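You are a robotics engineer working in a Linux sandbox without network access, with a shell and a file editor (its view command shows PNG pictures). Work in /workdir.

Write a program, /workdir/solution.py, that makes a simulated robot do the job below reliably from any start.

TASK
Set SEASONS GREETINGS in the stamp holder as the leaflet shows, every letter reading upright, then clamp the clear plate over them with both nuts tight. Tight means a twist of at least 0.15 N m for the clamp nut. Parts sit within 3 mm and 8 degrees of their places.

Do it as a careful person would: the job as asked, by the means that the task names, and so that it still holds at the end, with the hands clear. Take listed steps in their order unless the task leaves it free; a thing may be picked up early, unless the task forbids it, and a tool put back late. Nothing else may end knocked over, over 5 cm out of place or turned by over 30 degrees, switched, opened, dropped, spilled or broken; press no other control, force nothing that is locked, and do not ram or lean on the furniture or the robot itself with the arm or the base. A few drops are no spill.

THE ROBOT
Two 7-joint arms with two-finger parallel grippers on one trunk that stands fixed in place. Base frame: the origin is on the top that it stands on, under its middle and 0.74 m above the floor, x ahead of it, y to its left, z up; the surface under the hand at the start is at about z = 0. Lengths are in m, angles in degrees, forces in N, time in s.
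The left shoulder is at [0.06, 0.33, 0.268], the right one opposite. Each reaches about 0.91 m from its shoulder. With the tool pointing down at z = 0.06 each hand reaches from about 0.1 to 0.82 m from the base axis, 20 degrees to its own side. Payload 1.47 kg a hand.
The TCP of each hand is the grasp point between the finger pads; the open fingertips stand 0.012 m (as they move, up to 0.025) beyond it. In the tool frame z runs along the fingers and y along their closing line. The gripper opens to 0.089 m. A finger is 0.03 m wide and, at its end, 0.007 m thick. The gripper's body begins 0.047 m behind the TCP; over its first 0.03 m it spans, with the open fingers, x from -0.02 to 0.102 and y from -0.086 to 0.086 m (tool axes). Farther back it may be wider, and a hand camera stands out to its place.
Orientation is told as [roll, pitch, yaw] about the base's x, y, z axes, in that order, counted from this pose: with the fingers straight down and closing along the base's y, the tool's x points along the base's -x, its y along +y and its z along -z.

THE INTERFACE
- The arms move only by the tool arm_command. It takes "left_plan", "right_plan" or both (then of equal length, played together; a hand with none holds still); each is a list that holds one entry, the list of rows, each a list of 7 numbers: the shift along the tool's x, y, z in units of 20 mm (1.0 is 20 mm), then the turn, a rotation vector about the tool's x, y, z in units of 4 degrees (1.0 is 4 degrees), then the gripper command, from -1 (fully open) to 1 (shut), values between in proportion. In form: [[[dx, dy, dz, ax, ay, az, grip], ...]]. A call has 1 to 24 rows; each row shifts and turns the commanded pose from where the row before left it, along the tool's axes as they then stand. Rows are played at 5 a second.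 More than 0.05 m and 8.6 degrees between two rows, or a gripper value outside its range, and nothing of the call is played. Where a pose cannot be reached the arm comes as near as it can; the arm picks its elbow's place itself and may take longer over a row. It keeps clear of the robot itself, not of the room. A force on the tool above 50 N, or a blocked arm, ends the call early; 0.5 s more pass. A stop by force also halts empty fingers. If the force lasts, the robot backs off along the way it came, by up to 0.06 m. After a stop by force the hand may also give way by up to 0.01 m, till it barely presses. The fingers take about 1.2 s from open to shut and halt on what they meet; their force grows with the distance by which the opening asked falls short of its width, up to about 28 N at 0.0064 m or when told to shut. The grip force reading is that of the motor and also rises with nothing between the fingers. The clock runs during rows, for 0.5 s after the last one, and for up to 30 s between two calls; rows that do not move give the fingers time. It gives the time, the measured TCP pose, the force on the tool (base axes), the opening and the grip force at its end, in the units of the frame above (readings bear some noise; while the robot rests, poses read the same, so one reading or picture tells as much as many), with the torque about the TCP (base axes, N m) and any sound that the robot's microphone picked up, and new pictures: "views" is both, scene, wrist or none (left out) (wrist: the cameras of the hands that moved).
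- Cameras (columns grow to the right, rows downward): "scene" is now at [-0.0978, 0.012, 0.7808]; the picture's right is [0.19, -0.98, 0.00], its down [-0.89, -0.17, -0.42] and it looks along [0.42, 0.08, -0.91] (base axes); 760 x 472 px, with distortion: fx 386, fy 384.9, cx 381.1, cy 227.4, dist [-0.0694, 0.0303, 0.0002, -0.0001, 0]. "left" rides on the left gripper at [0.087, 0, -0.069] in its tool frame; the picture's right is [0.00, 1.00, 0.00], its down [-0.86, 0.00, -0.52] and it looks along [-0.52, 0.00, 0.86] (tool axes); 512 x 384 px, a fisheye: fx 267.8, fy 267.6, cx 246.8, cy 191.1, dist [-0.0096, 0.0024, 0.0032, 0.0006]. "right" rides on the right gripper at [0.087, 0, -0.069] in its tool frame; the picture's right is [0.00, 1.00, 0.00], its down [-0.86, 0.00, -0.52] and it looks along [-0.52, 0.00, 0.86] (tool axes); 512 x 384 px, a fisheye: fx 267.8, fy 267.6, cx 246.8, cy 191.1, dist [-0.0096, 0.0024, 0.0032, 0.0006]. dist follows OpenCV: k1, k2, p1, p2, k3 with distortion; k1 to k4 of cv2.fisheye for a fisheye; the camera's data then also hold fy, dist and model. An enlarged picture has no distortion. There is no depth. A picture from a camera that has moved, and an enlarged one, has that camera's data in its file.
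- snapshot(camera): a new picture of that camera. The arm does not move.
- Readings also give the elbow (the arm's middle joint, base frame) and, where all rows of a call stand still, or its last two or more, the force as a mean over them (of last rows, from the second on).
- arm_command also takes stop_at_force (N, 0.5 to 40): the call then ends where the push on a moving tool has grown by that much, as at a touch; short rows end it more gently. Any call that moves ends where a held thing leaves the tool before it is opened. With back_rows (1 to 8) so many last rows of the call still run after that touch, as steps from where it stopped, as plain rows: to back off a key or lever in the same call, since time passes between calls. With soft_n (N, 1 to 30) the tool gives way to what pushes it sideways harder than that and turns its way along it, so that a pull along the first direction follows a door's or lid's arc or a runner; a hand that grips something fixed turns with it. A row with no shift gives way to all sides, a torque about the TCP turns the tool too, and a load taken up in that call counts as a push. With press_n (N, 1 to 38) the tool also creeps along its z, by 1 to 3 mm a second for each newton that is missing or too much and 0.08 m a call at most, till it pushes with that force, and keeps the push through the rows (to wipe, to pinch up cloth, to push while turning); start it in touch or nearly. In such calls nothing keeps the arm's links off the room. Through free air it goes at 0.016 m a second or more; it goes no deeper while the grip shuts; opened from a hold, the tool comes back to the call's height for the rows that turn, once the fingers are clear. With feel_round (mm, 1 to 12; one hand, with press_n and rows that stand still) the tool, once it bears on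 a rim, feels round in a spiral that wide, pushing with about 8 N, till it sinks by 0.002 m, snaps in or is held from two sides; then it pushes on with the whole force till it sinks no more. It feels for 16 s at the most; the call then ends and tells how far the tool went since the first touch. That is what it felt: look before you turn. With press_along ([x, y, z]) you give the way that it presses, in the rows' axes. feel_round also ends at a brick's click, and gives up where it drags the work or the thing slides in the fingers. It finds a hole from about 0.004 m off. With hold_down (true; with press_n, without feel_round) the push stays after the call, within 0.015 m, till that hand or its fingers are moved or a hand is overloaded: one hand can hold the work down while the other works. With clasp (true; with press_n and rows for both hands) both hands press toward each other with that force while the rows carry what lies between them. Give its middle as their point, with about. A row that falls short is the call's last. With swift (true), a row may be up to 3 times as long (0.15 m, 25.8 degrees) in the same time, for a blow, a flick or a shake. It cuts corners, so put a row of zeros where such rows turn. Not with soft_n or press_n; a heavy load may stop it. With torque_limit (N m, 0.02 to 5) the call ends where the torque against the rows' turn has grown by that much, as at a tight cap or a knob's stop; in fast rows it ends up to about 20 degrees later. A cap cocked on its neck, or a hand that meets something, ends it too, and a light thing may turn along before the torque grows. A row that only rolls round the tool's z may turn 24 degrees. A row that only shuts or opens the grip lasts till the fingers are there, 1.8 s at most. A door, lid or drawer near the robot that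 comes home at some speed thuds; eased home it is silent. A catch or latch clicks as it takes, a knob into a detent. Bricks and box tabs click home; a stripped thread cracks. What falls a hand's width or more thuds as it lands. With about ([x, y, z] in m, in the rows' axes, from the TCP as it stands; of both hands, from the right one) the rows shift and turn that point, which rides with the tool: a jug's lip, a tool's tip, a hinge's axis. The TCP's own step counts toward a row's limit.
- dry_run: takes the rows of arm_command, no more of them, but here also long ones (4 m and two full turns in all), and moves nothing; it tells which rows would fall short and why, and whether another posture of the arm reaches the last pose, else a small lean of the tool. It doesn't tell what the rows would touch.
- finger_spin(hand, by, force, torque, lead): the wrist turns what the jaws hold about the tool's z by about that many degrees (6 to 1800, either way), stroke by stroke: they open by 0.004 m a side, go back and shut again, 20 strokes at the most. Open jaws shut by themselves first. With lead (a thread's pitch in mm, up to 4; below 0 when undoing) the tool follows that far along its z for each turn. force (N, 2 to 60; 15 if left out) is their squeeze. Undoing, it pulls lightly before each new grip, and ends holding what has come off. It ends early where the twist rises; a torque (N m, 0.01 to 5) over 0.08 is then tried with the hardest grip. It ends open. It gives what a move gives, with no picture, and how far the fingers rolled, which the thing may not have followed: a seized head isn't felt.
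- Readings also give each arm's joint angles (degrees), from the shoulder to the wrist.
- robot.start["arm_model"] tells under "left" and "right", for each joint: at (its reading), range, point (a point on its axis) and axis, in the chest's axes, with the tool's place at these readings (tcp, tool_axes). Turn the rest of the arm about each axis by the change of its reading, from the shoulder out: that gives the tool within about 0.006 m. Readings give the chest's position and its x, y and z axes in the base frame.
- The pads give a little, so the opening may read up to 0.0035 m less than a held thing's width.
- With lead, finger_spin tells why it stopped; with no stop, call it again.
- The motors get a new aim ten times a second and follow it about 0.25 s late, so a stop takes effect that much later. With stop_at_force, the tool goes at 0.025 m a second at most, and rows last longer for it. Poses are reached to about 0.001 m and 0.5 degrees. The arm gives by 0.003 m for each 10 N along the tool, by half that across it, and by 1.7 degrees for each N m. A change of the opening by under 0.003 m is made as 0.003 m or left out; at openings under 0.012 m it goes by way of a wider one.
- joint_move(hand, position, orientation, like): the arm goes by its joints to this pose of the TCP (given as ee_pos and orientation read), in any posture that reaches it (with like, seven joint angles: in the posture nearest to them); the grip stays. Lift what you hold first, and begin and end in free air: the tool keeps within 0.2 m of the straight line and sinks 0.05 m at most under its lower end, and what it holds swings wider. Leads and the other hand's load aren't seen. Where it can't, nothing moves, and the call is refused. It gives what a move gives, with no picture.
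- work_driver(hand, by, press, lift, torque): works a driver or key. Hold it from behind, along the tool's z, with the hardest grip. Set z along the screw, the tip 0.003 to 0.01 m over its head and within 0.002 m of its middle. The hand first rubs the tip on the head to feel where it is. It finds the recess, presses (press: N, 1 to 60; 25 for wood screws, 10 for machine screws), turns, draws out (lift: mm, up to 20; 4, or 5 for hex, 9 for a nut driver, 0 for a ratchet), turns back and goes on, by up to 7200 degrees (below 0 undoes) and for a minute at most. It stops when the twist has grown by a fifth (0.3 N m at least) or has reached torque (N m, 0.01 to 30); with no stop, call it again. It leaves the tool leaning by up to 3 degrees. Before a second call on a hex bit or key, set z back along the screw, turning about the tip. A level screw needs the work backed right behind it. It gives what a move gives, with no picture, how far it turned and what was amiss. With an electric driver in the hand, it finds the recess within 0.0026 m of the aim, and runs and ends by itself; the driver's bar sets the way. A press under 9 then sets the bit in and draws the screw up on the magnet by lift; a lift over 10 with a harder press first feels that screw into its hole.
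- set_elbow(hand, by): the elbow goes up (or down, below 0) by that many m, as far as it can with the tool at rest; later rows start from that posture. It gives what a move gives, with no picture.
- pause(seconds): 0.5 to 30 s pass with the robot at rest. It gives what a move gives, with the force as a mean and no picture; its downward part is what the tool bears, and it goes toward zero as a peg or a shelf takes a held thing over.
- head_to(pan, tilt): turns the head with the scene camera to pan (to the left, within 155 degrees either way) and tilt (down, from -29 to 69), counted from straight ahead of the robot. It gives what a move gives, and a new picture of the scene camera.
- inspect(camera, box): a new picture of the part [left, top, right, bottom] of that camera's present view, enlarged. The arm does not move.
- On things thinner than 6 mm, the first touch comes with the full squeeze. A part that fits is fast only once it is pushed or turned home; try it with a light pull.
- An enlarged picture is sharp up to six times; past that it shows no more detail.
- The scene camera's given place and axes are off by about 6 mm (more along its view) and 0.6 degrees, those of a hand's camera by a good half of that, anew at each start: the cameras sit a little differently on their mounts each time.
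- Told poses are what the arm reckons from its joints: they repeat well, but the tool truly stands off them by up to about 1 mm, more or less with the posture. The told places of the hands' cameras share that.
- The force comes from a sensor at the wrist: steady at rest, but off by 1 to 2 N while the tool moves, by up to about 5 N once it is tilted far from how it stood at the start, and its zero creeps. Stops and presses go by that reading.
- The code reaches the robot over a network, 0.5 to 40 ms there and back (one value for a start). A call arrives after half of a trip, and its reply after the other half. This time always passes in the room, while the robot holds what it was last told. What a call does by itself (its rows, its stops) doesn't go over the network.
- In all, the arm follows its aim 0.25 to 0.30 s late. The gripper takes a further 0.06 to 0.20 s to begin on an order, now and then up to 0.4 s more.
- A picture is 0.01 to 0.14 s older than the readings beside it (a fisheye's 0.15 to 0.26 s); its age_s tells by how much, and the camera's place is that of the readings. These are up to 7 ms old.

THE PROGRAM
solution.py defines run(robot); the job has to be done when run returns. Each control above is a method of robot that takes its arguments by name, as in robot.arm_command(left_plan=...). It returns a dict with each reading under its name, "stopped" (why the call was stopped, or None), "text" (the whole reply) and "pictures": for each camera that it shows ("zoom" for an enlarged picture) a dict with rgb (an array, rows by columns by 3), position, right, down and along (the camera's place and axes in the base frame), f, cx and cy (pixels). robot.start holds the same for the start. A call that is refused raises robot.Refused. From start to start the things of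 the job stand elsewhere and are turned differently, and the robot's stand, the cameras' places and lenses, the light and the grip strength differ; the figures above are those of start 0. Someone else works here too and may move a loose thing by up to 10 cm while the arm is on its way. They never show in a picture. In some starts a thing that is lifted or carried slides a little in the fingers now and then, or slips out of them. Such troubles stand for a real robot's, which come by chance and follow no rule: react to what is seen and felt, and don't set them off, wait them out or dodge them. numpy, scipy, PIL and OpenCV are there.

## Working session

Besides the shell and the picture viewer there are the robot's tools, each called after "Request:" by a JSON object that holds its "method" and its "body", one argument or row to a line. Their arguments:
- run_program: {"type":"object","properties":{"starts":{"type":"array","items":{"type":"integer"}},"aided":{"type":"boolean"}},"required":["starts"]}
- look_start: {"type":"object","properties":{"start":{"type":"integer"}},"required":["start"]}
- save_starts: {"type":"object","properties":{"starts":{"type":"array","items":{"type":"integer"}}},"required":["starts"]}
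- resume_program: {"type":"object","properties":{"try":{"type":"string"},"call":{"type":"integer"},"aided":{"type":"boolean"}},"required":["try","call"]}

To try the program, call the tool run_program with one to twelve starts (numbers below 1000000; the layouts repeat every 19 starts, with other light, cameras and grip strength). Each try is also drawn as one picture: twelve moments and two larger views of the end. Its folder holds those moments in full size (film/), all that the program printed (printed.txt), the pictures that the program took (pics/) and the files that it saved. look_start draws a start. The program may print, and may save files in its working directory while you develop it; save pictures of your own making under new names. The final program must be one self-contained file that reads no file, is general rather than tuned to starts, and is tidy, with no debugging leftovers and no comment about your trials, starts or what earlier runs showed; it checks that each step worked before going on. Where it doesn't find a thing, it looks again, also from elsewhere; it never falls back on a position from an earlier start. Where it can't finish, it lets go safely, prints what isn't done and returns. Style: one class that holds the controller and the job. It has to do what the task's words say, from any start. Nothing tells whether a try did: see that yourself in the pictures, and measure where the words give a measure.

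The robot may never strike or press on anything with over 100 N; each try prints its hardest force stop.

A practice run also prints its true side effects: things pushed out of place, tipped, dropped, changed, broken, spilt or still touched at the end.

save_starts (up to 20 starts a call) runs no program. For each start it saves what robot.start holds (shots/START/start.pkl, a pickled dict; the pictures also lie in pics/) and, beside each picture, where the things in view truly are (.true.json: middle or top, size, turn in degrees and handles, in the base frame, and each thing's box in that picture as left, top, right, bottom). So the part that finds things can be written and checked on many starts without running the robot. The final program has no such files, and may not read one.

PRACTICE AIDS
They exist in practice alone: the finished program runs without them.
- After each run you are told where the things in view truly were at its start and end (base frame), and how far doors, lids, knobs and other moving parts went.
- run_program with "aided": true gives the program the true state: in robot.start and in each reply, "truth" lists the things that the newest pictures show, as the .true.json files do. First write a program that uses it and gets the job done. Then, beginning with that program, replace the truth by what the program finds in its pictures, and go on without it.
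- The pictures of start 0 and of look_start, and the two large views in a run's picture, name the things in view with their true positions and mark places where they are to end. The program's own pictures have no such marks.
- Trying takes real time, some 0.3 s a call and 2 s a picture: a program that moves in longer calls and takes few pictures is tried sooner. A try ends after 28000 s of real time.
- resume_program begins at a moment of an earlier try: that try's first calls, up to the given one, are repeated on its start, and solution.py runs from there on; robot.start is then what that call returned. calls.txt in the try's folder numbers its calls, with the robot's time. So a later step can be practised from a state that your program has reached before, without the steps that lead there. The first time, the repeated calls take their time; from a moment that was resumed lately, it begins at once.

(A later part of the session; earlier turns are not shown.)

Request:
{"method": "run_program", "body": {
  "starts": [105,100,108,113,117,106,116,102,109,112,103,110]
}}

```text
start 105: the program ran to its end; ended at 1307 s after 585 calls; force stops 0; side effects: none; picture: runs/039_start105/film.png
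truly, at the start (base frame, m): peg letter s middle [0.506, 0.25, 0.028], turned 75.0 degrees; peg letter e middle [0.299, 0.394, 0.028], turned -171.0 degrees; peg letter a middle [0.36, -0.197, 0.028], turned -38.0 degrees; peg letter s middle [0.455, 0.243, 0.028], turned 22.0 degrees; peg letter o middle [0.487, -0.17, 0.028], turned 51.0 degrees; peg letter n middle [0.416, -0.203, 0.028], turned -39.0 degrees; peg letter s middle [0.418, -0.041, 0.028], turned -17.0 degrees; peg letter g middle [0.371, 0.425, 0.028], turned -96.0 degrees; peg letter r middle [0.449, 0.201, 0.028], turned -78.0 degrees; peg letter e middle [0.283, -0.179, 0.028], turned -36.0 degrees; peg letter e middle [0.484, 0.408, 0.028], turned -15.0 degrees; peg letter t middle [0.455, 0.335, 0.032], turned -180.0 degrees; peg letter i middle [0.476, 0.053, 0.028], turned -41.0 degrees; peg letter n middle [0.301, 0.356, 0.028], turned -67.0 degrees; peg letter g middle [0.345, -0.115, 0.032], turned -90.0 degrees; peg letter s middle [0.503, 0.138, 0.028], turned -14.0 degrees
truly, at the end (base frame, m): peg letter s middle [0.369, 0.03, 0.03], turned -90.0 degrees; peg letter e middle [0.369, 0.15, 0.03], turned -90.0 degrees; peg letter a middle [0.41, 0.13, 0.03], turned -90.0 degrees; peg letter s middle [0.411, 0.17, 0.03], turned -90.0 degrees; peg letter o middle [0.41, 0.09, 0.03], turned 90.0 degrees; peg letter n middle [0.41, 0.07, 0.03], turned -90.0 degrees; peg letter s middle [0.41, 0.05, 0.03], turned -90.0 degrees; peg letter g middle [0.368, 0.05, 0.031], turned -90.0 degrees; peg letter r middle [0.368, 0.17, 0.03], turned -90.0 degrees; peg letter e middle [0.369, 0.13, 0.03], turned -90.0 degrees; peg letter e middle [0.411, 0.15, 0.03], turned -90.0 degrees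; peg letter t middle [0.369, 0.11, 0.03], turned -90.0 degrees; peg letter i middle [0.369, 0.09, 0.03], turned -90.0 degrees; peg letter n middle [0.368, 0.07, 0.031], turned -90.0 degrees; peg letter g middle [0.369, 0.19, 0.03], turned -90.0 degrees; peg letter s middle [0.411, 0.11, 0.03], turned -90.0 degrees
Trouble: the nut is not between the fingers
Trouble: no nut could be brought to its place
Trouble: no nut could be brought to its place
The letters are set and the plate is clamped.

start 100: the program ran to its end; ended at 1145 s after 534 calls; force stops 0; side effects: none; picture: runs/039_start100/film.png
truly, at the start (base frame, m): peg letter s middle [0.444, 0.179, 0.028], turned 127.0 degrees; peg letter e middle [0.251, 0.155, 0.028], turned -63.0 degrees; peg letter a middle [0.503, -0.243, 0.018], turned -144.0 degrees; peg letter s middle [0.4, 0.143, 0.028], turned -3.0 degrees; peg letter o middle [0.265, -0.256, 0.028], turned 122.0 degrees; peg letter n middle [0.354, -0.242, 0.028], turned 128.0 degrees; peg letter s middle [0.42, 0.019, 0.028], turned 93.0 degrees; peg letter g middle [0.323, 0.37, 0.028], turned 50.0 degrees; peg letter r middle [0.458, 0.276, 0.028], turned -105.0 degrees; peg letter e middle [0.253, 0.051, 0.028], turned -25.0 degrees; peg letter e middle [0.244, 0.359, 0.028], turned -107.0 degrees; peg letter t middle [0.458, 0.374, 0.028], turned 40.0 degrees; peg letter i middle [0.295, -0.117, 0.032], turned -90.0 degrees; peg letter n middle [0.414, 0.358, 0.028], turned -19.0 degrees; peg letter g middle [0.199, -0.248, 0.028], turned 94.0 degrees; peg letter s middle [0.451, -0.008, 0.028], turned 72.0 degrees
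truly, at the end (base frame, m): peg letter s middle [0.361, 0.12, 0.031], turned -91.0 degrees; peg letter e middle [0.361, 0.101, 0.031], turned -90.0 degrees; peg letter a middle [0.361, 0.08, 0.031], turned -90.0 degrees; peg letter s middle [0.361, 0.06, 0.031], turned -90.0 degrees; peg letter o middle [0.361, 0.04, 0.031], turned 90.0 degrees; peg letter n middle [0.361, 0.021, 0.031], turned 90.0 degrees; peg letter s middle [0.361, 0.001, 0.031], turned -90.0 degrees; peg letter g middle [0.318, 0.001, 0.03], turned -90.0 degrees; peg letter r middle [0.319, 0.121, 0.03], turned -90.0 degrees; peg letter e middle [0.319, 0.1, 0.03], turned -90.0 degrees; peg letter e middle [0.319, 0.081, 0.03], turned -90.0 degrees; peg letter t middle [0.319, 0.06, 0.03], turned -90.0 degrees; peg letter i middle [0.319, 0.04, 0.03], turned -90.0 degrees; peg letter n middle [0.319, 0.02, 0.03], turned -90.0 degrees; peg letter g middle [0.319, 0.14, 0.03], turned -90.0 degrees; peg letter s middle [0.319, -0.02, 0.03], turned -90.0 degrees
The letters are set and the plate is clamped.

start 108: the program ran to its end; ended at 940 s after 436 calls; force stops 0; side effects: none; picture: runs/039_start108/film.png
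truly, at the start (base frame, m): peg letter s middle [0.451, -0.053, 0.028], turned 136.0 degrees; peg letter e middle [0.245, 0.361, 0.028], turned 67.0 degrees; peg letter a middle [0.49, -0.229, 0.028], turned 175.0 degrees; peg letter s middle [0.38, -0.094, 0.028], turned 111.0 degrees; peg letter o middle [0.26, -0.22, 0.028], turned 168.0 degrees; peg letter n middle [0.519, -0.198, 0.018], turned 8.0 degrees; peg letter s middle [0.484, -0.124, 0.028], turned -134.0 degrees; peg letter g middle [0.3, 0.216, 0.028], turned 146.0 degrees; peg letter r middle [0.484, 0.104, 0.028], turned -146.0 degrees; peg letter e middle [0.421, -0.239, 0.028], turned -108.0 degrees; peg letter e middle [0.358, 0.363, 0.028], turned 77.0 degrees; peg letter t middle [0.452, 0.371, 0.028], turned 159.0 degrees; peg letter i middle [0.452, -0.087, 0.028], turned 176.0 degrees; peg letter n middle [0.518, 0.347, 0.018], turned -25.0 degrees; peg letter g middle [0.322, -0.241, 0.028], turned 0.0 degrees; peg letter s middle [0.505, 0.025, 0.028], turned 52.0 degrees
truly, at the end (base frame, m): peg letter s middle [0.41, 0.0, 0.031], turned -90.0 degrees; peg letter e middle [0.369, 0.1, 0.03], turned -90.0 degrees; peg letter a middle [0.411, 0.08, 0.03], turned -90.0 degrees; peg letter s middle [0.411, 0.12, 0.03], turned -90.0 degrees; peg letter o middle [0.411, 0.04, 0.031], turned -90.0 degrees; peg letter n middle [0.41, 0.02, 0.031], turned 90.0 degrees; peg letter s middle [0.368, -0.02, 0.031], turned -90.0 degrees; peg letter g middle [0.368, 0.0, 0.031], turned -90.0 degrees; peg letter r middle [0.369, 0.12, 0.031], turned -90.0 degrees; peg letter e middle [0.369, 0.081, 0.031], turned -90.0 degrees; peg letter e middle [0.411, 0.1, 0.03], turned -90.0 degrees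; peg letter t middle [0.369, 0.06, 0.031], turned -90.0 degrees; peg letter i middle [0.369, 0.04, 0.031], turned 90.0 degrees; peg letter n middle [0.368, 0.02, 0.031], turned -90.0 degrees; peg letter g middle [0.369, 0.14, 0.031], turned -90.0 degrees; peg letter s middle [0.411, 0.06, 0.03], turned -90.0 degrees
Trouble: the left hand was stopped on its way
The letters are set and the plate is clamped.

start 113: the program ran to its end; ended at 1183 s after 559 calls; force stops 0; side effects: none; picture: runs/039_start113/film.png
truly, at the start (base frame, m): peg letter s middle [0.451, 0.157, 0.028], turned -82.0 degrees; peg letter e middle [0.239, 0.351, 0.028], turned -152.0 degrees; peg letter a middle [0.4, -0.165, 0.032], turned -90.0 degrees; peg letter s middle [0.498, 0.235, 0.028], turned 145.0 degrees; peg letter o middle [0.345, -0.213, 0.032], turned -90.0 degrees; peg letter n middle [0.493, -0.246, 0.028], turned 116.0 degrees; peg letter s middle [0.486, 0.011, 0.028], turned 150.0 degrees; peg letter g middle [0.343, 0.378, 0.028], turned -161.0 degrees; peg letter r middle [0.499, 0.06, 0.028], turned -72.0 degrees; peg letter e middle [0.264, -0.254, 0.028], turned -93.0 degrees; peg letter e middle [0.458, 0.364, 0.028], turned -168.0 degrees; peg letter t middle [0.303, 0.347, 0.028], turned 120.0 degrees; peg letter i middle [0.526, -0.136, 0.016], turned 89.0 degrees; peg letter n middle [0.345, 0.333, 0.032], turned -90.0 degrees; peg letter g middle [0.528, -0.167, 0.008], turned -52.0 degrees; peg letter s middle [0.455, -0.037, 0.028], turned 6.0 degrees
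truly, at the end (base frame, m): peg letter s middle [0.411, 0.06, 0.03], turned -90.0 degrees; peg letter e middle [0.369, 0.1, 0.03], turned -90.0 degrees; peg letter a middle [0.411, 0.08, 0.031], turned -90.0 degrees; peg letter s middle [0.411, 0.119, 0.03], turned -90.0 degrees; peg letter o middle [0.411, 0.04, 0.031], turned -90.0 degrees; peg letter n middle [0.411, 0.02, 0.031], turned 90.0 degrees; peg letter s middle [0.369, -0.02, 0.031], turned -90.0 degrees; peg letter g middle [0.369, 0.14, 0.03], turned -90.0 degrees; peg letter r middle [0.369, 0.12, 0.03], turned -91.0 degrees; peg letter e middle [0.369, 0.08, 0.03], turned -91.0 degrees; peg letter e middle [0.411, 0.1, 0.031], turned -90.0 degrees; peg letter t middle [0.369, 0.06, 0.03], turned -90.0 degrees; peg letter i middle [0.369, 0.04, 0.03], turned 90.0 degrees; peg letter n middle [0.369, 0.02, 0.03], turned -90.0 degrees; peg letter g middle [0.369, 0.0, 0.03], turned -90.0 degrees; peg letter s middle [0.41, 0.0, 0.031], turned -90.0 degrees
Trouble: the left hand has no free way
Trouble: a nut is not where it was seen
The letters are set and the plate is clamped.

start 117: the program ran to its end; ended at 14 s after 11 calls; force stops 0; side effects: none; picture: runs/039_start117/film.png
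truly, at the start (base frame, m): peg letter s middle [0.488, 0.245, 0.028], turned 148.0 degrees; peg letter e middle [0.265, 0.341, 0.028], turned -69.0 degrees; peg letter a middle [0.249, -0.232, 0.028], turned -17.0 degrees; peg letter s middle [0.478, 0.136, 0.028], turned 50.0 degrees; peg letter o middle [0.406, -0.254, 0.028], turned 91.0 degrees; peg letter n middle [0.316, -0.185, 0.028], turned -91.0 degrees; peg letter s middle [0.5, -0.083, 0.028], turned -108.0 degrees; peg letter g middle [0.3, 0.208, 0.028], turned 120.0 degrees; peg letter r middle [0.503, 0.028, 0.028], turned 91.0 degrees; peg letter e middle [0.4, -0.213, 0.032], turned 0.0 degrees; peg letter e middle [0.268, 0.415, 0.008], turned 108.0 degrees; peg letter t middle [0.419, 0.374, 0.028], turned -39.0 degrees; peg letter i middle [0.326, 0.103, 0.028], turned 166.0 degrees; peg letter n middle [0.509, 0.364, 0.028], turned -86.0 degrees; peg letter g middle [0.337, -0.249, 0.028], turned 118.0 degrees; peg letter s middle [0.487, -0.121, 0.028], turned 44.0 degrees
truly, at the end (base frame, m): peg letter s middle [0.488, 0.245, 0.028], turned 148.0 degrees; peg letter e middle [0.265, 0.341, 0.028], turned -69.0 degrees; peg letter a middle [0.249, -0.232, 0.028], turned -17.0 degrees; peg letter s middle [0.478, 0.136, 0.028], turned 50.0 degrees; peg letter o middle [0.406, -0.254, 0.028], turned 91.0 degrees; peg letter n middle [0.316, -0.185, 0.028], turned -91.0 degrees; peg letter s middle [0.5, -0.083, 0.028], turned -108.0 degrees; peg letter g middle [0.3, 0.208, 0.028], turned 120.0 degrees; peg letter r middle [0.503, 0.028, 0.028], turned 91.0 degrees; peg letter e middle [0.4, -0.213, 0.032], turned 0.0 degrees; peg letter e middle [0.268, 0.415, 0.008], turned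 108.0 degrees; peg letter t middle [0.419, 0.374, 0.028], turned -39.0 degrees; peg letter i middle [0.326, 0.103, 0.028], turned 166.0 degrees; peg letter n middle [0.509, 0.364, 0.028], turned -86.0 degrees; peg letter g middle [0.337, -0.249, 0.028], turned 118.0 degrees; peg letter s middle [0.487, -0.121, 0.028], turned 44.0 degrees
Trouble: the right hand was stopped on its way
Trouble: the right hand was stopped on its way
Trouble: the right hand was stopped on its way
Trouble: the right hand was stopped on its way
Trouble: the right hand was stopped on its way
Trouble: the right hand was stopped on its way
Trouble: the right hand was stopped on its way
Trouble: the right hand was stopped on its way
Trouble: the right hand was stopped on its way
Trouble: the right hand was stopped on its way
Not done: set the S, set the E, set the A, set the S, set the O, set the N, set the S, set the G, set the R, set the E, set the E, set the T, set the I, set the N, set the G, set the S, set the plate, set the nut, set the nut, tighten the nuts

start 106: the program ran to its end; ended at 1066 s after 486 calls; force stops 0; side effects: none; picture: runs/039_start106/film.png
truly, at the start (base frame, m): peg letter s middle [0.453, 0.065, 0.028], turned -88.0 degrees; peg letter e middle [0.184, 0.295, 0.028], turned 5.0 degrees; peg letter a middle [0.35, -0.215, 0.032], turned -90.0 degrees; peg letter s middle [0.412, 0.139, 0.028], turned -119.0 degrees; peg letter o middle [0.441, -0.265, 0.028], turned 89.0 degrees; peg letter n middle [0.398, -0.295, 0.028], turned -148.0 degrees; peg letter s middle [0.455, -0.046, 0.028], turned 179.0 degrees; peg letter g middle [0.274, 0.316, 0.028], turned -10.0 degrees; peg letter r middle [0.408, -0.023, 0.028],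 turned 35.0 degrees; peg letter e middle [0.35, -0.263, 0.032], turned 0.0 degrees; peg letter e middle [0.394, 0.308, 0.028], turned 151.0 degrees; peg letter t middle [0.306, 0.322, 0.028], turned 165.0 degrees; peg letter i middle [0.269, -0.17, 0.028], turned -67.0 degrees; peg letter n middle [0.459, 0.232, 0.028], turned -155.0 degrees; peg letter g middle [0.254, -0.21, 0.028], turned -14.0 degrees; peg letter s middle [0.423, -0.095, 0.028], turned -141.0 degrees
truly, at the end (base frame, m): peg letter s middle [0.361, 0.01, 0.03], turned -90.0 degrees; peg letter e middle [0.319, 0.05, 0.03], turned -90.0 degrees; peg letter a middle [0.361, 0.03, 0.031], turned -89.0 degrees; peg letter s middle [0.361, 0.07, 0.031], turned -90.0 degrees; peg letter o middle [0.361, -0.01, 0.031], turned 90.0 degrees; peg letter n middle [0.319, -0.03, 0.03], turned -90.0 degrees; peg letter s middle [0.319, -0.07, 0.03], turned -90.0 degrees; peg letter g middle [0.319, -0.05, 0.03], turned -90.0 degrees; peg letter r middle [0.319, 0.07, 0.03], turned -90.0 degrees; peg letter e middle [0.319, 0.03, 0.03], turned -90.0 degrees; peg letter e middle [0.361, 0.05, 0.031], turned -89.0 degrees; peg letter t middle [0.319, 0.01, 0.03], turned -90.0 degrees; peg letter i middle [0.319, -0.01, 0.03], turned -90.0 degrees; peg letter n middle [0.361, -0.03, 0.031], turned 90.0 degrees; peg letter g middle [0.319, 0.09, 0.03], turned -90.0 degrees; peg letter s middle [0.361, -0.05, 0.031], turned -90.0 degrees
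The letters are set and the plate is clamped.

start 116: the program ran to its end; ended at 1113 s after 513 calls; force stops 0; side effects: none; picture: runs/039_start116/film.png
truly, at the start (base frame, m): peg letter s middle [0.453, 0.094, 0.028], turned -58.0 degrees; peg letter e middle [0.264, 0.252, 0.028], turned 59.0 degrees; peg letter a middle [0.302, -0.32, 0.028], turned 105.0 degrees; peg letter s middle [0.523, 0.088, 0.008], turned -67.0 degrees; peg letter o middle [0.258, -0.341, 0.028], turned -153.0 degrees; peg letter n middle [0.425, -0.348, 0.028], turned 89.0 degrees; peg letter s middle [0.5, -0.216, 0.028], turned -68.0 degrees; peg letter g middle [0.463, 0.265, 0.018], turned 107.0 degrees; peg letter r middle [0.483, 0.03, 0.028], turned -120.0 degrees; peg letter e middle [0.385, -0.359, 0.028], turned -18.0 degrees; peg letter e middle [0.376, 0.266, 0.028], turned 52.0 degrees; peg letter t middle [0.307, 0.207, 0.028], turned 77.0 degrees; peg letter i middle [0.474, -0.034, 0.028], turned -125.0 degrees; peg letter n middle [0.508, 0.21, 0.028], turned 45.0 degrees; peg letter g middle [0.348, -0.354, 0.028], turned 140.0 degrees; peg letter s middle [0.465, -0.18, 0.028], turned 51.0 degrees
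truly, at the end (base frame, m): peg letter s middle [0.411, -0.04, 0.03], turned -90.0 degrees; peg letter e middle [0.369, -0.001, 0.03], turned -90.0 degrees; peg letter a middle [0.411, -0.02, 0.031], turned -90.0 degrees; peg letter s middle [0.369, -0.12, 0.031], turned -90.0 degrees; peg letter o middle [0.411, -0.061, 0.031], turned -90.0 degrees; peg letter n middle [0.411, -0.08, 0.031], turned 90.0 degrees; peg letter s middle [0.411, -0.1, 0.031], turned -90.0 degrees; peg letter g middle [0.369, -0.1, 0.031], turned -90.0 degrees; peg letter r middle [0.369, 0.019, 0.03], turned -90.0 degrees; peg letter e middle [0.369, -0.021, 0.03], turned -90.0 degrees; peg letter e middle [0.411, -0.001, 0.03], turned -90.0 degrees; peg letter t middle [0.369, -0.04, 0.03], turned -90.0 degrees; peg letter i middle [0.369, -0.06, 0.03], turned -90.0 degrees; peg letter n middle [0.369, -0.08, 0.031], turned 90.0 degrees; peg letter g middle [0.37, 0.04, 0.03], turned -90.0 degrees; peg letter s middle [0.411, 0.02, 0.03], turned -90.0 degrees
The letters are set and the plate is clamped.

start 102: the program ran to its end; ended at 1013 s after 469 calls; force stops 0; side effects: none; picture: runs/039_start102/film.png
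truly, at the start (base frame, m): peg letter s middle [0.401, 0.129, 0.028], turned -106.0 degrees; peg letter e middle [0.41, 0.306, 0.028], turned -81.0 degrees; peg letter a middle [0.252, -0.256, 0.028], turned -147.0 degrees; peg letter s middle [0.455, 0.221, 0.028], turned -92.0 degrees; peg letter o middle [0.438, -0.291, 0.028], turned 31.0 degrees; peg letter n middle [0.428, -0.223, 0.028], turned 100.0 degrees; peg letter s middle [0.441, 0.013, 0.028], turned 136.0 degrees; peg letter g middle [0.458, 0.309, 0.028], turned -153.0 degrees; peg letter r middle [0.35, 0.187, 0.032], turned -90.0 degrees; peg letter e middle [0.392, -0.294, 0.028], turned 132.0 degrees; peg letter e middle [0.252, 0.23, 0.028], turned 100.0 degrees; peg letter t middle [0.405, 0.235, 0.032], turned -180.0 degrees; peg letter i middle [0.257, -0.194, 0.028], turned 34.0 degrees; peg letter n middle [0.279, 0.329, 0.028], turned -119.0 degrees; peg letter g middle [0.223, -0.303, 0.028], turned -18.0 degrees; peg letter s middle [0.475, -0.022, 0.019], turned 90.0 degrees
truly, at the end (base frame, m): peg letter s middle [0.361, -0.051, 0.03], turned -90.0 degrees; peg letter e middle [0.319, 0.05, 0.03], turned -90.0 degrees; peg letter a middle [0.361, 0.03, 0.03], turned -90.0 degrees; peg letter s middle [0.361, 0.069, 0.03], turned -90.0 degrees; peg letter o middle [0.36, -0.01, 0.03], turned 90.0 degrees; peg letter n middle [0.36, -0.03, 0.031], turned 90.0 degrees; peg letter s middle [0.361, 0.01, 0.03], turned -90.0 degrees; peg letter g middle [0.319, -0.05, 0.031], turned -90.0 degrees; peg letter r middle [0.319, 0.07, 0.03], turned -90.0 degrees; peg letter e middle [0.318, 0.03, 0.03], turned -90.0 degrees; peg letter e middle [0.361, 0.05, 0.03], turned -90.0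 degrees; peg letter t middle [0.319, 0.01, 0.03], turned -90.0 degrees; peg letter i middle [0.319, -0.01, 0.03], turned 90.0 degrees; peg letter n middle [0.319, -0.03, 0.031], turned -90.0 degrees; peg letter g middle [0.319, 0.09, 0.03], turned -90.0 degrees; peg letter s middle [0.319, -0.07, 0.031], turned -90.0 degrees
The letters are set and the plate is clamped.

start 109: the program ran to its end; ended at 919 s after 532 calls; force stops 0; side effects: none; picture: runs/039_start109/film.png
truly, at the start (base frame, m): peg letter s middle [0.376, 0.067, 0.028], turned 6.0 degrees; peg letter e middle [0.151, 0.25, 0.028], turned 27.0 degrees; peg letter a middle [0.2, -0.27, 0.028], turned -67.0 degrees; peg letter s middle [0.219, 0.116, 0.028], turned 71.0 degrees; peg letter o middle [0.371, -0.342, 0.028], turned -98.0 degrees; peg letter n middle [0.355, -0.265, 0.032], turned -90.0 degrees; peg letter s middle [0.366, -0.112, 0.028], turned 91.0 degrees; peg letter g middle [0.463, 0.271, 0.008], turned -78.0 degrees; peg letter r middle [0.388, -0.037, 0.028], turned -24.0 degrees; peg letter e middle [0.329, -0.339, 0.028], turned -92.0 degrees; peg letter e middle [0.448, 0.204, 0.008], turned -71.0 degrees; peg letter t middle [0.304, 0.274, 0.028], turned -161.0 degrees; peg letter i middle [0.245, -0.217, 0.032], turned -90.0 degrees; peg letter n middle [0.187, 0.274, 0.028], turned 155.0 degrees; peg letter g middle [0.254, -0.341, 0.028], turned 42.0 degrees; peg letter s middle [0.379, -0.165, 0.028], turned 39.0 degrees
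truly, at the end (base frame, m): peg letter s middle [0.311, -0.1, 0.033], turned -90.0 degrees; peg letter e middle [0.31, 0.0, 0.033], turned -90.0 degrees; peg letter a middle [0.31, -0.02, 0.033], turned -90.0 degrees; peg letter s middle [0.269, -0.121, 0.038], turned -89.0 degrees; peg letter o middle [0.311, -0.06, 0.033], turned -90.0 degrees; peg letter n middle [0.311, -0.08, 0.033], turned -90.0 degrees; peg letter s middle [0.31, -0.04, 0.033], turned -90.0 degrees; peg letter g middle [0.269, -0.101, 0.038], turned -90.0 degrees; peg letter r middle [0.269, 0.019, 0.038], turned -90.0 degrees; peg letter e middle [0.269, -0.001, 0.038], turned -90.0 degrees; peg letter e middle [0.269, -0.021, 0.038], turned -90.0 degrees; peg letter t middle [0.269, -0.04, 0.038], turned -90.0 degrees; peg letter i middle [0.269, -0.061, 0.038], turned -90.0 degrees; peg letter n middle [0.269, -0.08, 0.038], turned 90.0 degrees; peg letter g middle [0.269, 0.039, 0.038], turned -90.0 degrees; peg letter s middle [0.31, 0.02, 0.033], turned -90.0 degrees
Trouble: the right hand was stopped on its way
Trouble: no G could be brought to its place
Trouble: no G could be brought to its place
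Trouble: no G could be brought to its place
Trouble: no G could be brought to its place
Trouble: no G could be brought to its place
Trouble: no G could be brought to its place
Trouble: no G could be brought to its place
Trouble: the plate does not go in
Trouble: the S is no longer in its place
Not done: set the S, set the plate, set the nut, set the nut, tighten the nuts

start 112: the program ran to its end; ended at 1057 s after 495 calls; force stops 0; side effects: none; picture: runs/039_start112/film.png
truly, at the start (base frame, m): peg letter s middle [0.602, 0.241, 0.008], turned -170.0 degrees; peg letter e middle [0.281, 0.355, 0.028], turned 120.0 degrees; peg letter a middle [0.266, -0.235, 0.028], turned 20.0 degrees; peg letter s middle [0.497, 0.086, 0.028], turned 65.0 degrees; peg letter o middle [0.315, -0.252, 0.028], turned -109.0 degrees; peg letter n middle [0.495, -0.187, 0.028], turned 51.0 degrees; peg letter s middle [0.474, 0.154, 0.028], turned -51.0 degrees; peg letter g middle [0.414, 0.374, 0.028], turned -68.0 degrees; peg letter r middle [0.472, 0.208, 0.028], turned -127.0 degrees; peg letter e middle [0.414, -0.245, 0.028], turned 53.0 degrees; peg letter e middle [0.244, 0.358, 0.028], turned -35.0 degrees; peg letter t middle [0.344, 0.363, 0.028], turned -158.0 degrees; peg letter i middle [0.329, -0.071, 0.028], turned 17.0 degrees; peg letter n middle [0.301, 0.304, 0.028], turned -131.0 degrees; peg letter g middle [0.499, -0.237, 0.028], turned 145.0 degrees; peg letter s middle [0.459, 0.01, 0.028], turned -105.0 degrees
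truly, at the end (base frame, m): peg letter s middle [0.368, -0.019, 0.03], turned -90.0 degrees; peg letter e middle [0.411, 0.101, 0.03], turned -90.0 degrees; peg letter a middle [0.411, 0.081, 0.03], turned -90.0 degrees; peg letter s middle [0.411, 0.001, 0.03], turned -90.0 degrees; peg letter o middle [0.411, 0.041, 0.03], turned -90.0 degrees; peg letter n middle [0.411, 0.021, 0.03], turned 90.0 degrees; peg letter s middle [0.411, 0.121, 0.03], turned -90.0 degrees; peg letter g middle [0.369, 0.001, 0.031], turned -90.0 degrees; peg letter r middle [0.368, 0.12, 0.03], turned -90.0 degrees; peg letter e middle [0.369, 0.081, 0.03], turned -90.0 degrees; peg letter e middle [0.368, 0.1, 0.03], turned -90.0 degrees; peg letter t middle [0.369, 0.061, 0.03], turned -90.0 degrees; peg letter i middle [0.369, 0.041, 0.03], turned 90.0 degrees; peg letter n middle [0.369, 0.021, 0.031], turned -90.0 degrees; peg letter g middle [0.369, 0.14, 0.03], turned -90.0 degrees; peg letter s middle [0.411, 0.061, 0.03], turned -90.0 degrees
The letters are set and the plate is clamped.

start 103: the program ran to its end; ended at 1191 s after 556 calls; force stops 0; side effects: none; picture: runs/039_start103/film.png
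truly, at the start (base frame, m): peg letter s middle [0.499, 0.086, 0.028], turned -31.0 degrees; peg letter e middle [0.233, 0.345, 0.028], turned -88.0 degrees; peg letter a middle [0.402, -0.251, 0.028], turned -77.0 degrees; peg letter s middle [0.494, 0.174, 0.028], turned -115.0 degrees; peg letter o middle [0.264, -0.232, 0.028], turned -165.0 degrees; peg letter n middle [0.471, -0.25, 0.028], turned 44.0 degrees; peg letter s middle [0.318, 0.136, 0.028], turned -158.0 degrees; peg letter g middle [0.506, 0.298, 0.028], turned -127.0 degrees; peg letter r middle [0.32, 0.198, 0.028], turned 82.0 degrees; peg letter e middle [0.361, -0.244, 0.028], turned -36.0 degrees; peg letter e middle [0.352, 0.356, 0.028], turned 71.0 degrees; peg letter t middle [0.492, 0.367, 0.028], turned 176.0 degrees; peg letter i middle [0.527, 0.136, 0.016], turned 4.0 degrees; peg letter n middle [0.377, 0.433, 0.008], turned -159.0 degrees; peg letter g middle [0.502, -0.161, 0.028], turned -20.0 degrees; peg letter s middle [0.307, -0.125, 0.028], turned 157.0 degrees
truly, at the end (base frame, m): peg letter s middle [0.411, 0.06, 0.03], turned -90.0 degrees; peg letter e middle [0.369, 0.101, 0.03], turned -90.0 degrees; peg letter a middle [0.411, 0.081, 0.031], turned -91.0 degrees; peg letter s middle [0.369, -0.019, 0.03], turned -90.0 degrees; peg letter o middle [0.411, 0.04, 0.031], turned 89.0 degrees; peg letter n middle [0.411, 0.02, 0.031], turned 90.0 degrees; peg letter s middle [0.41, 0.0, 0.03], turned -90.0 degrees; peg letter g middle [0.369, 0.001, 0.03], turned -90.0 degrees; peg letter r middle [0.37, 0.121, 0.031], turned -90.0 degrees; peg letter e middle [0.369, 0.081, 0.03], turned -90.0 degrees; peg letter e middle [0.411, 0.101, 0.031], turned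 -91.0 degrees; peg letter t middle [0.369, 0.061, 0.03], turned -90.0 degrees; peg letter i middle [0.369, 0.041, 0.03], turned -90.0 degrees; peg letter n middle [0.369, 0.021, 0.03], turned 90.0 degrees; peg letter g middle [0.37, 0.141, 0.031], turned -90.0 degrees; peg letter s middle [0.412, 0.12, 0.031], turned -91.0 degrees
Trouble: the right hand has no free way
Trouble: the left hand has no free way
Trouble: a peg is not where it was seen
The letters are set and the plate is clamped.

start 110: the program ran to its end; ended at 1153 s after 540 calls; force stops 0; side effects: none; picture: runs/039_start110/film.png
truly, at the start (base frame, m): peg letter s middle [0.482, -0.081, 0.028], turned 5.0 degrees; peg letter e middle [0.315, 0.287, 0.028], turned -24.0 degrees; peg letter a middle [0.492, -0.163, 0.028], turned 80.0 degrees; peg letter s middle [0.486, 0.272, 0.028], turned 134.0 degrees; peg letter o middle [0.323, -0.223, 0.028], turned 176.0 degrees; peg letter n middle [0.401, -0.247, 0.028], turned -54.0 degrees; peg letter s middle [0.485, 0.059, 0.028], turned -40.0 degrees; peg letter g middle [0.271, 0.437, 0.018], turned -93.0 degrees; peg letter r middle [0.482, 0.119, 0.028], turned -34.0 degrees; peg letter e middle [0.276, -0.228, 0.028], turned -97.0 degrees; peg letter e middle [0.506, 0.307, 0.028], turned -19.0 degrees; peg letter t middle [0.483, 0.352, 0.028], turned 117.0 degrees; peg letter i middle [0.318, -0.061, 0.028], turned -44.0 degrees; peg letter n middle [0.354, 0.358, 0.028], turned 5.0 degrees; peg letter g middle [0.455, -0.248, 0.028], turned -28.0 degrees; peg letter s middle [0.525, 0.004, 0.02], turned -46.0 degrees
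truly, at the end (base frame, m): peg letter s middle [0.41, -0.001, 0.031], turned -90.0 degrees; peg letter e middle [0.411, 0.099, 0.031], turned -90.0 degrees; peg letter a middle [0.411, 0.079, 0.031], turned -90.0 degrees; peg letter s middle [0.411, 0.119, 0.031], turned -90.0 degrees; peg letter o middle [0.411, 0.039, 0.031], turned -90.0 degrees; peg letter n middle [0.41, 0.019, 0.031], turned -90.0 degrees; peg letter s middle [0.411, 0.059, 0.031], turned -90.0 degrees; peg letter g middle [0.369, 0.0, 0.031], turned -90.0 degrees; peg letter r middle [0.369, 0.12, 0.03], turned -90.0 degrees; peg letter e middle [0.369, 0.08, 0.03], turned -90.0 degrees; peg letter e middle [0.369, 0.1, 0.03], turned -90.0 degrees; peg letter t middle [0.369, 0.059, 0.03], turned -91.0 degrees; peg letter i middle [0.369, 0.04, 0.03], turned 90.0 degrees; peg letter n middle [0.369, 0.019, 0.03], turned -90.0 degrees; peg letter g middle [0.369, 0.14, 0.03], turned -91.0 degrees; peg letter s middle [0.369, -0.021, 0.031], turned -90.0 degrees
Trouble: the left hand was stopped on its way
Trouble: the nut is not between the fingers
The letters are set and the plate is clamped.
```

```bash
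cd /workdir && head -60 runs/039_start117/log.txt | cut -c1-400; cat runs/039_start117/calls.txt | cut -c1-300
```

```text
   0.0     0 c0 begin 19:41:52
   3.5     3 c1   travel left [300. 380. 440.] [-11. -39.  -1. 115.  -0. 104. -11.]
   4.9     4 c2   stopped joint_move stopped (right hand): the arm was blocked; the commanded pose is now the measured one [[0.1, 0.1, 0.0], [-0.1, -0.1, -0.1]]
   4.9     4 c2 MISHAP in travel the right hand was stopped on its way
   4.9     4 c2 RECOVER holds False
   6.0     5 c3   stopped joint_move stopped (right hand): the arm was blocked (forearm on something outside); the commanded pose is now the measured one [[0.1, 0.0, -0.1], [-0.1, -0.2, -0.1]]
   6.0     5 c3 MISHAP in travel the right hand was stopped on its way
   6.0     5 c3 RECOVER holds False
   7.0     7 c4   stopped joint_move stopped (right hand): the arm was blocked (forearm on something outside); the commanded pose is now the measured one [[0.2, -0.1, 0.1], [-0.2, 0.1, -0.1]]
   7.0     7 c4 MISHAP in travel the right hand was stopped on its way
   7.0     7 c4 RECOVER holds False
   8.1     8 c5   stopped joint_move stopped (right hand): the arm was blocked (forearm on something outside); the commanded pose is now the measured one [[0.1, -0.1, 0.0], [0.0, -0.1, 0.1]]
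   8.1     8 c5 MISHAP in travel the right hand was stopped on its way
   8.1     8 c5 RECOVER holds False
   9.1     9 c6   stopped joint_move stopped (right hand): the arm was blocked (forearm on something outside); the commanded pose is now the measured one [[0.1, 0.0, 0.1], [0.0, -0.2, -0.2]]
   9.1     9 c6 MISHAP in travel the right hand was stopped on its way
   9.1     9 c6 RECOVER holds False
  10.1    10 c7   stopped joint_move stopped (right hand): the arm was blocked (forearm on something outside); the commanded pose is now the measured one [[0.1, 0.0, 0.0], [0.1, -0.1, -0.1]]
  10.1    10 c7 MISHAP in travel the right hand was stopped on its way
  10.1    10 c7 RECOVER holds False
  11.2    11 c8   stopped joint_move stopped (right hand): the arm was blocked; the commanded pose is now the measured one [[0.0, 0.1, 0.0], [0.0, -0.2, 0.0]]
  11.2    11 c8 MISHAP in travel the right hand was stopped on its way
  11.2    11 c8 RECOVER holds False
  12.2    12 c9   stopped joint_move stopped (right hand): the arm was blocked; the commanded pose is now the measured one [[0.2, 0.1, 0.1], [0.2, 0.1, -0.2]]
  12.2    12 c9 MISHAP in travel the right hand was stopped on its way
  12.2    12 c9 RECOVER holds False
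  13.2    13 c10   stopped joint_move stopped (right hand): the arm was blocked (forearm on something outside); the commanded pose is now the measured one [[0.1, 0.1, 0.0], [0.0, 0.1, 0.0]]
  13.2    13 c10 MISHAP in travel the right hand was stopped on its way
  13.2    13 c10 RECOVER holds False
  14.3    14 c11   stopped joint_move stopped (right hand): the arm was blocked; the commanded pose is now the measured one [[0.0, 0.1, -0.1], [0.1, 0.0, 0.0]]
  14.3    14 c11 MISHAP in travel the right hand was stopped on its way
  14.3    14 c11 RECOVER holds False
1 3.5 s joint_move
2 4.9 s joint_move
3 6.0 s joint_move
4 7.0 s joint_move
5 8.1 s joint_move
6 9.1 s joint_move
7 10.1 s joint_move
8 11.2 s joint_move
9 12.2 s joint_move
10 13.2 s joint_move
11 14.3 s joint_move
```

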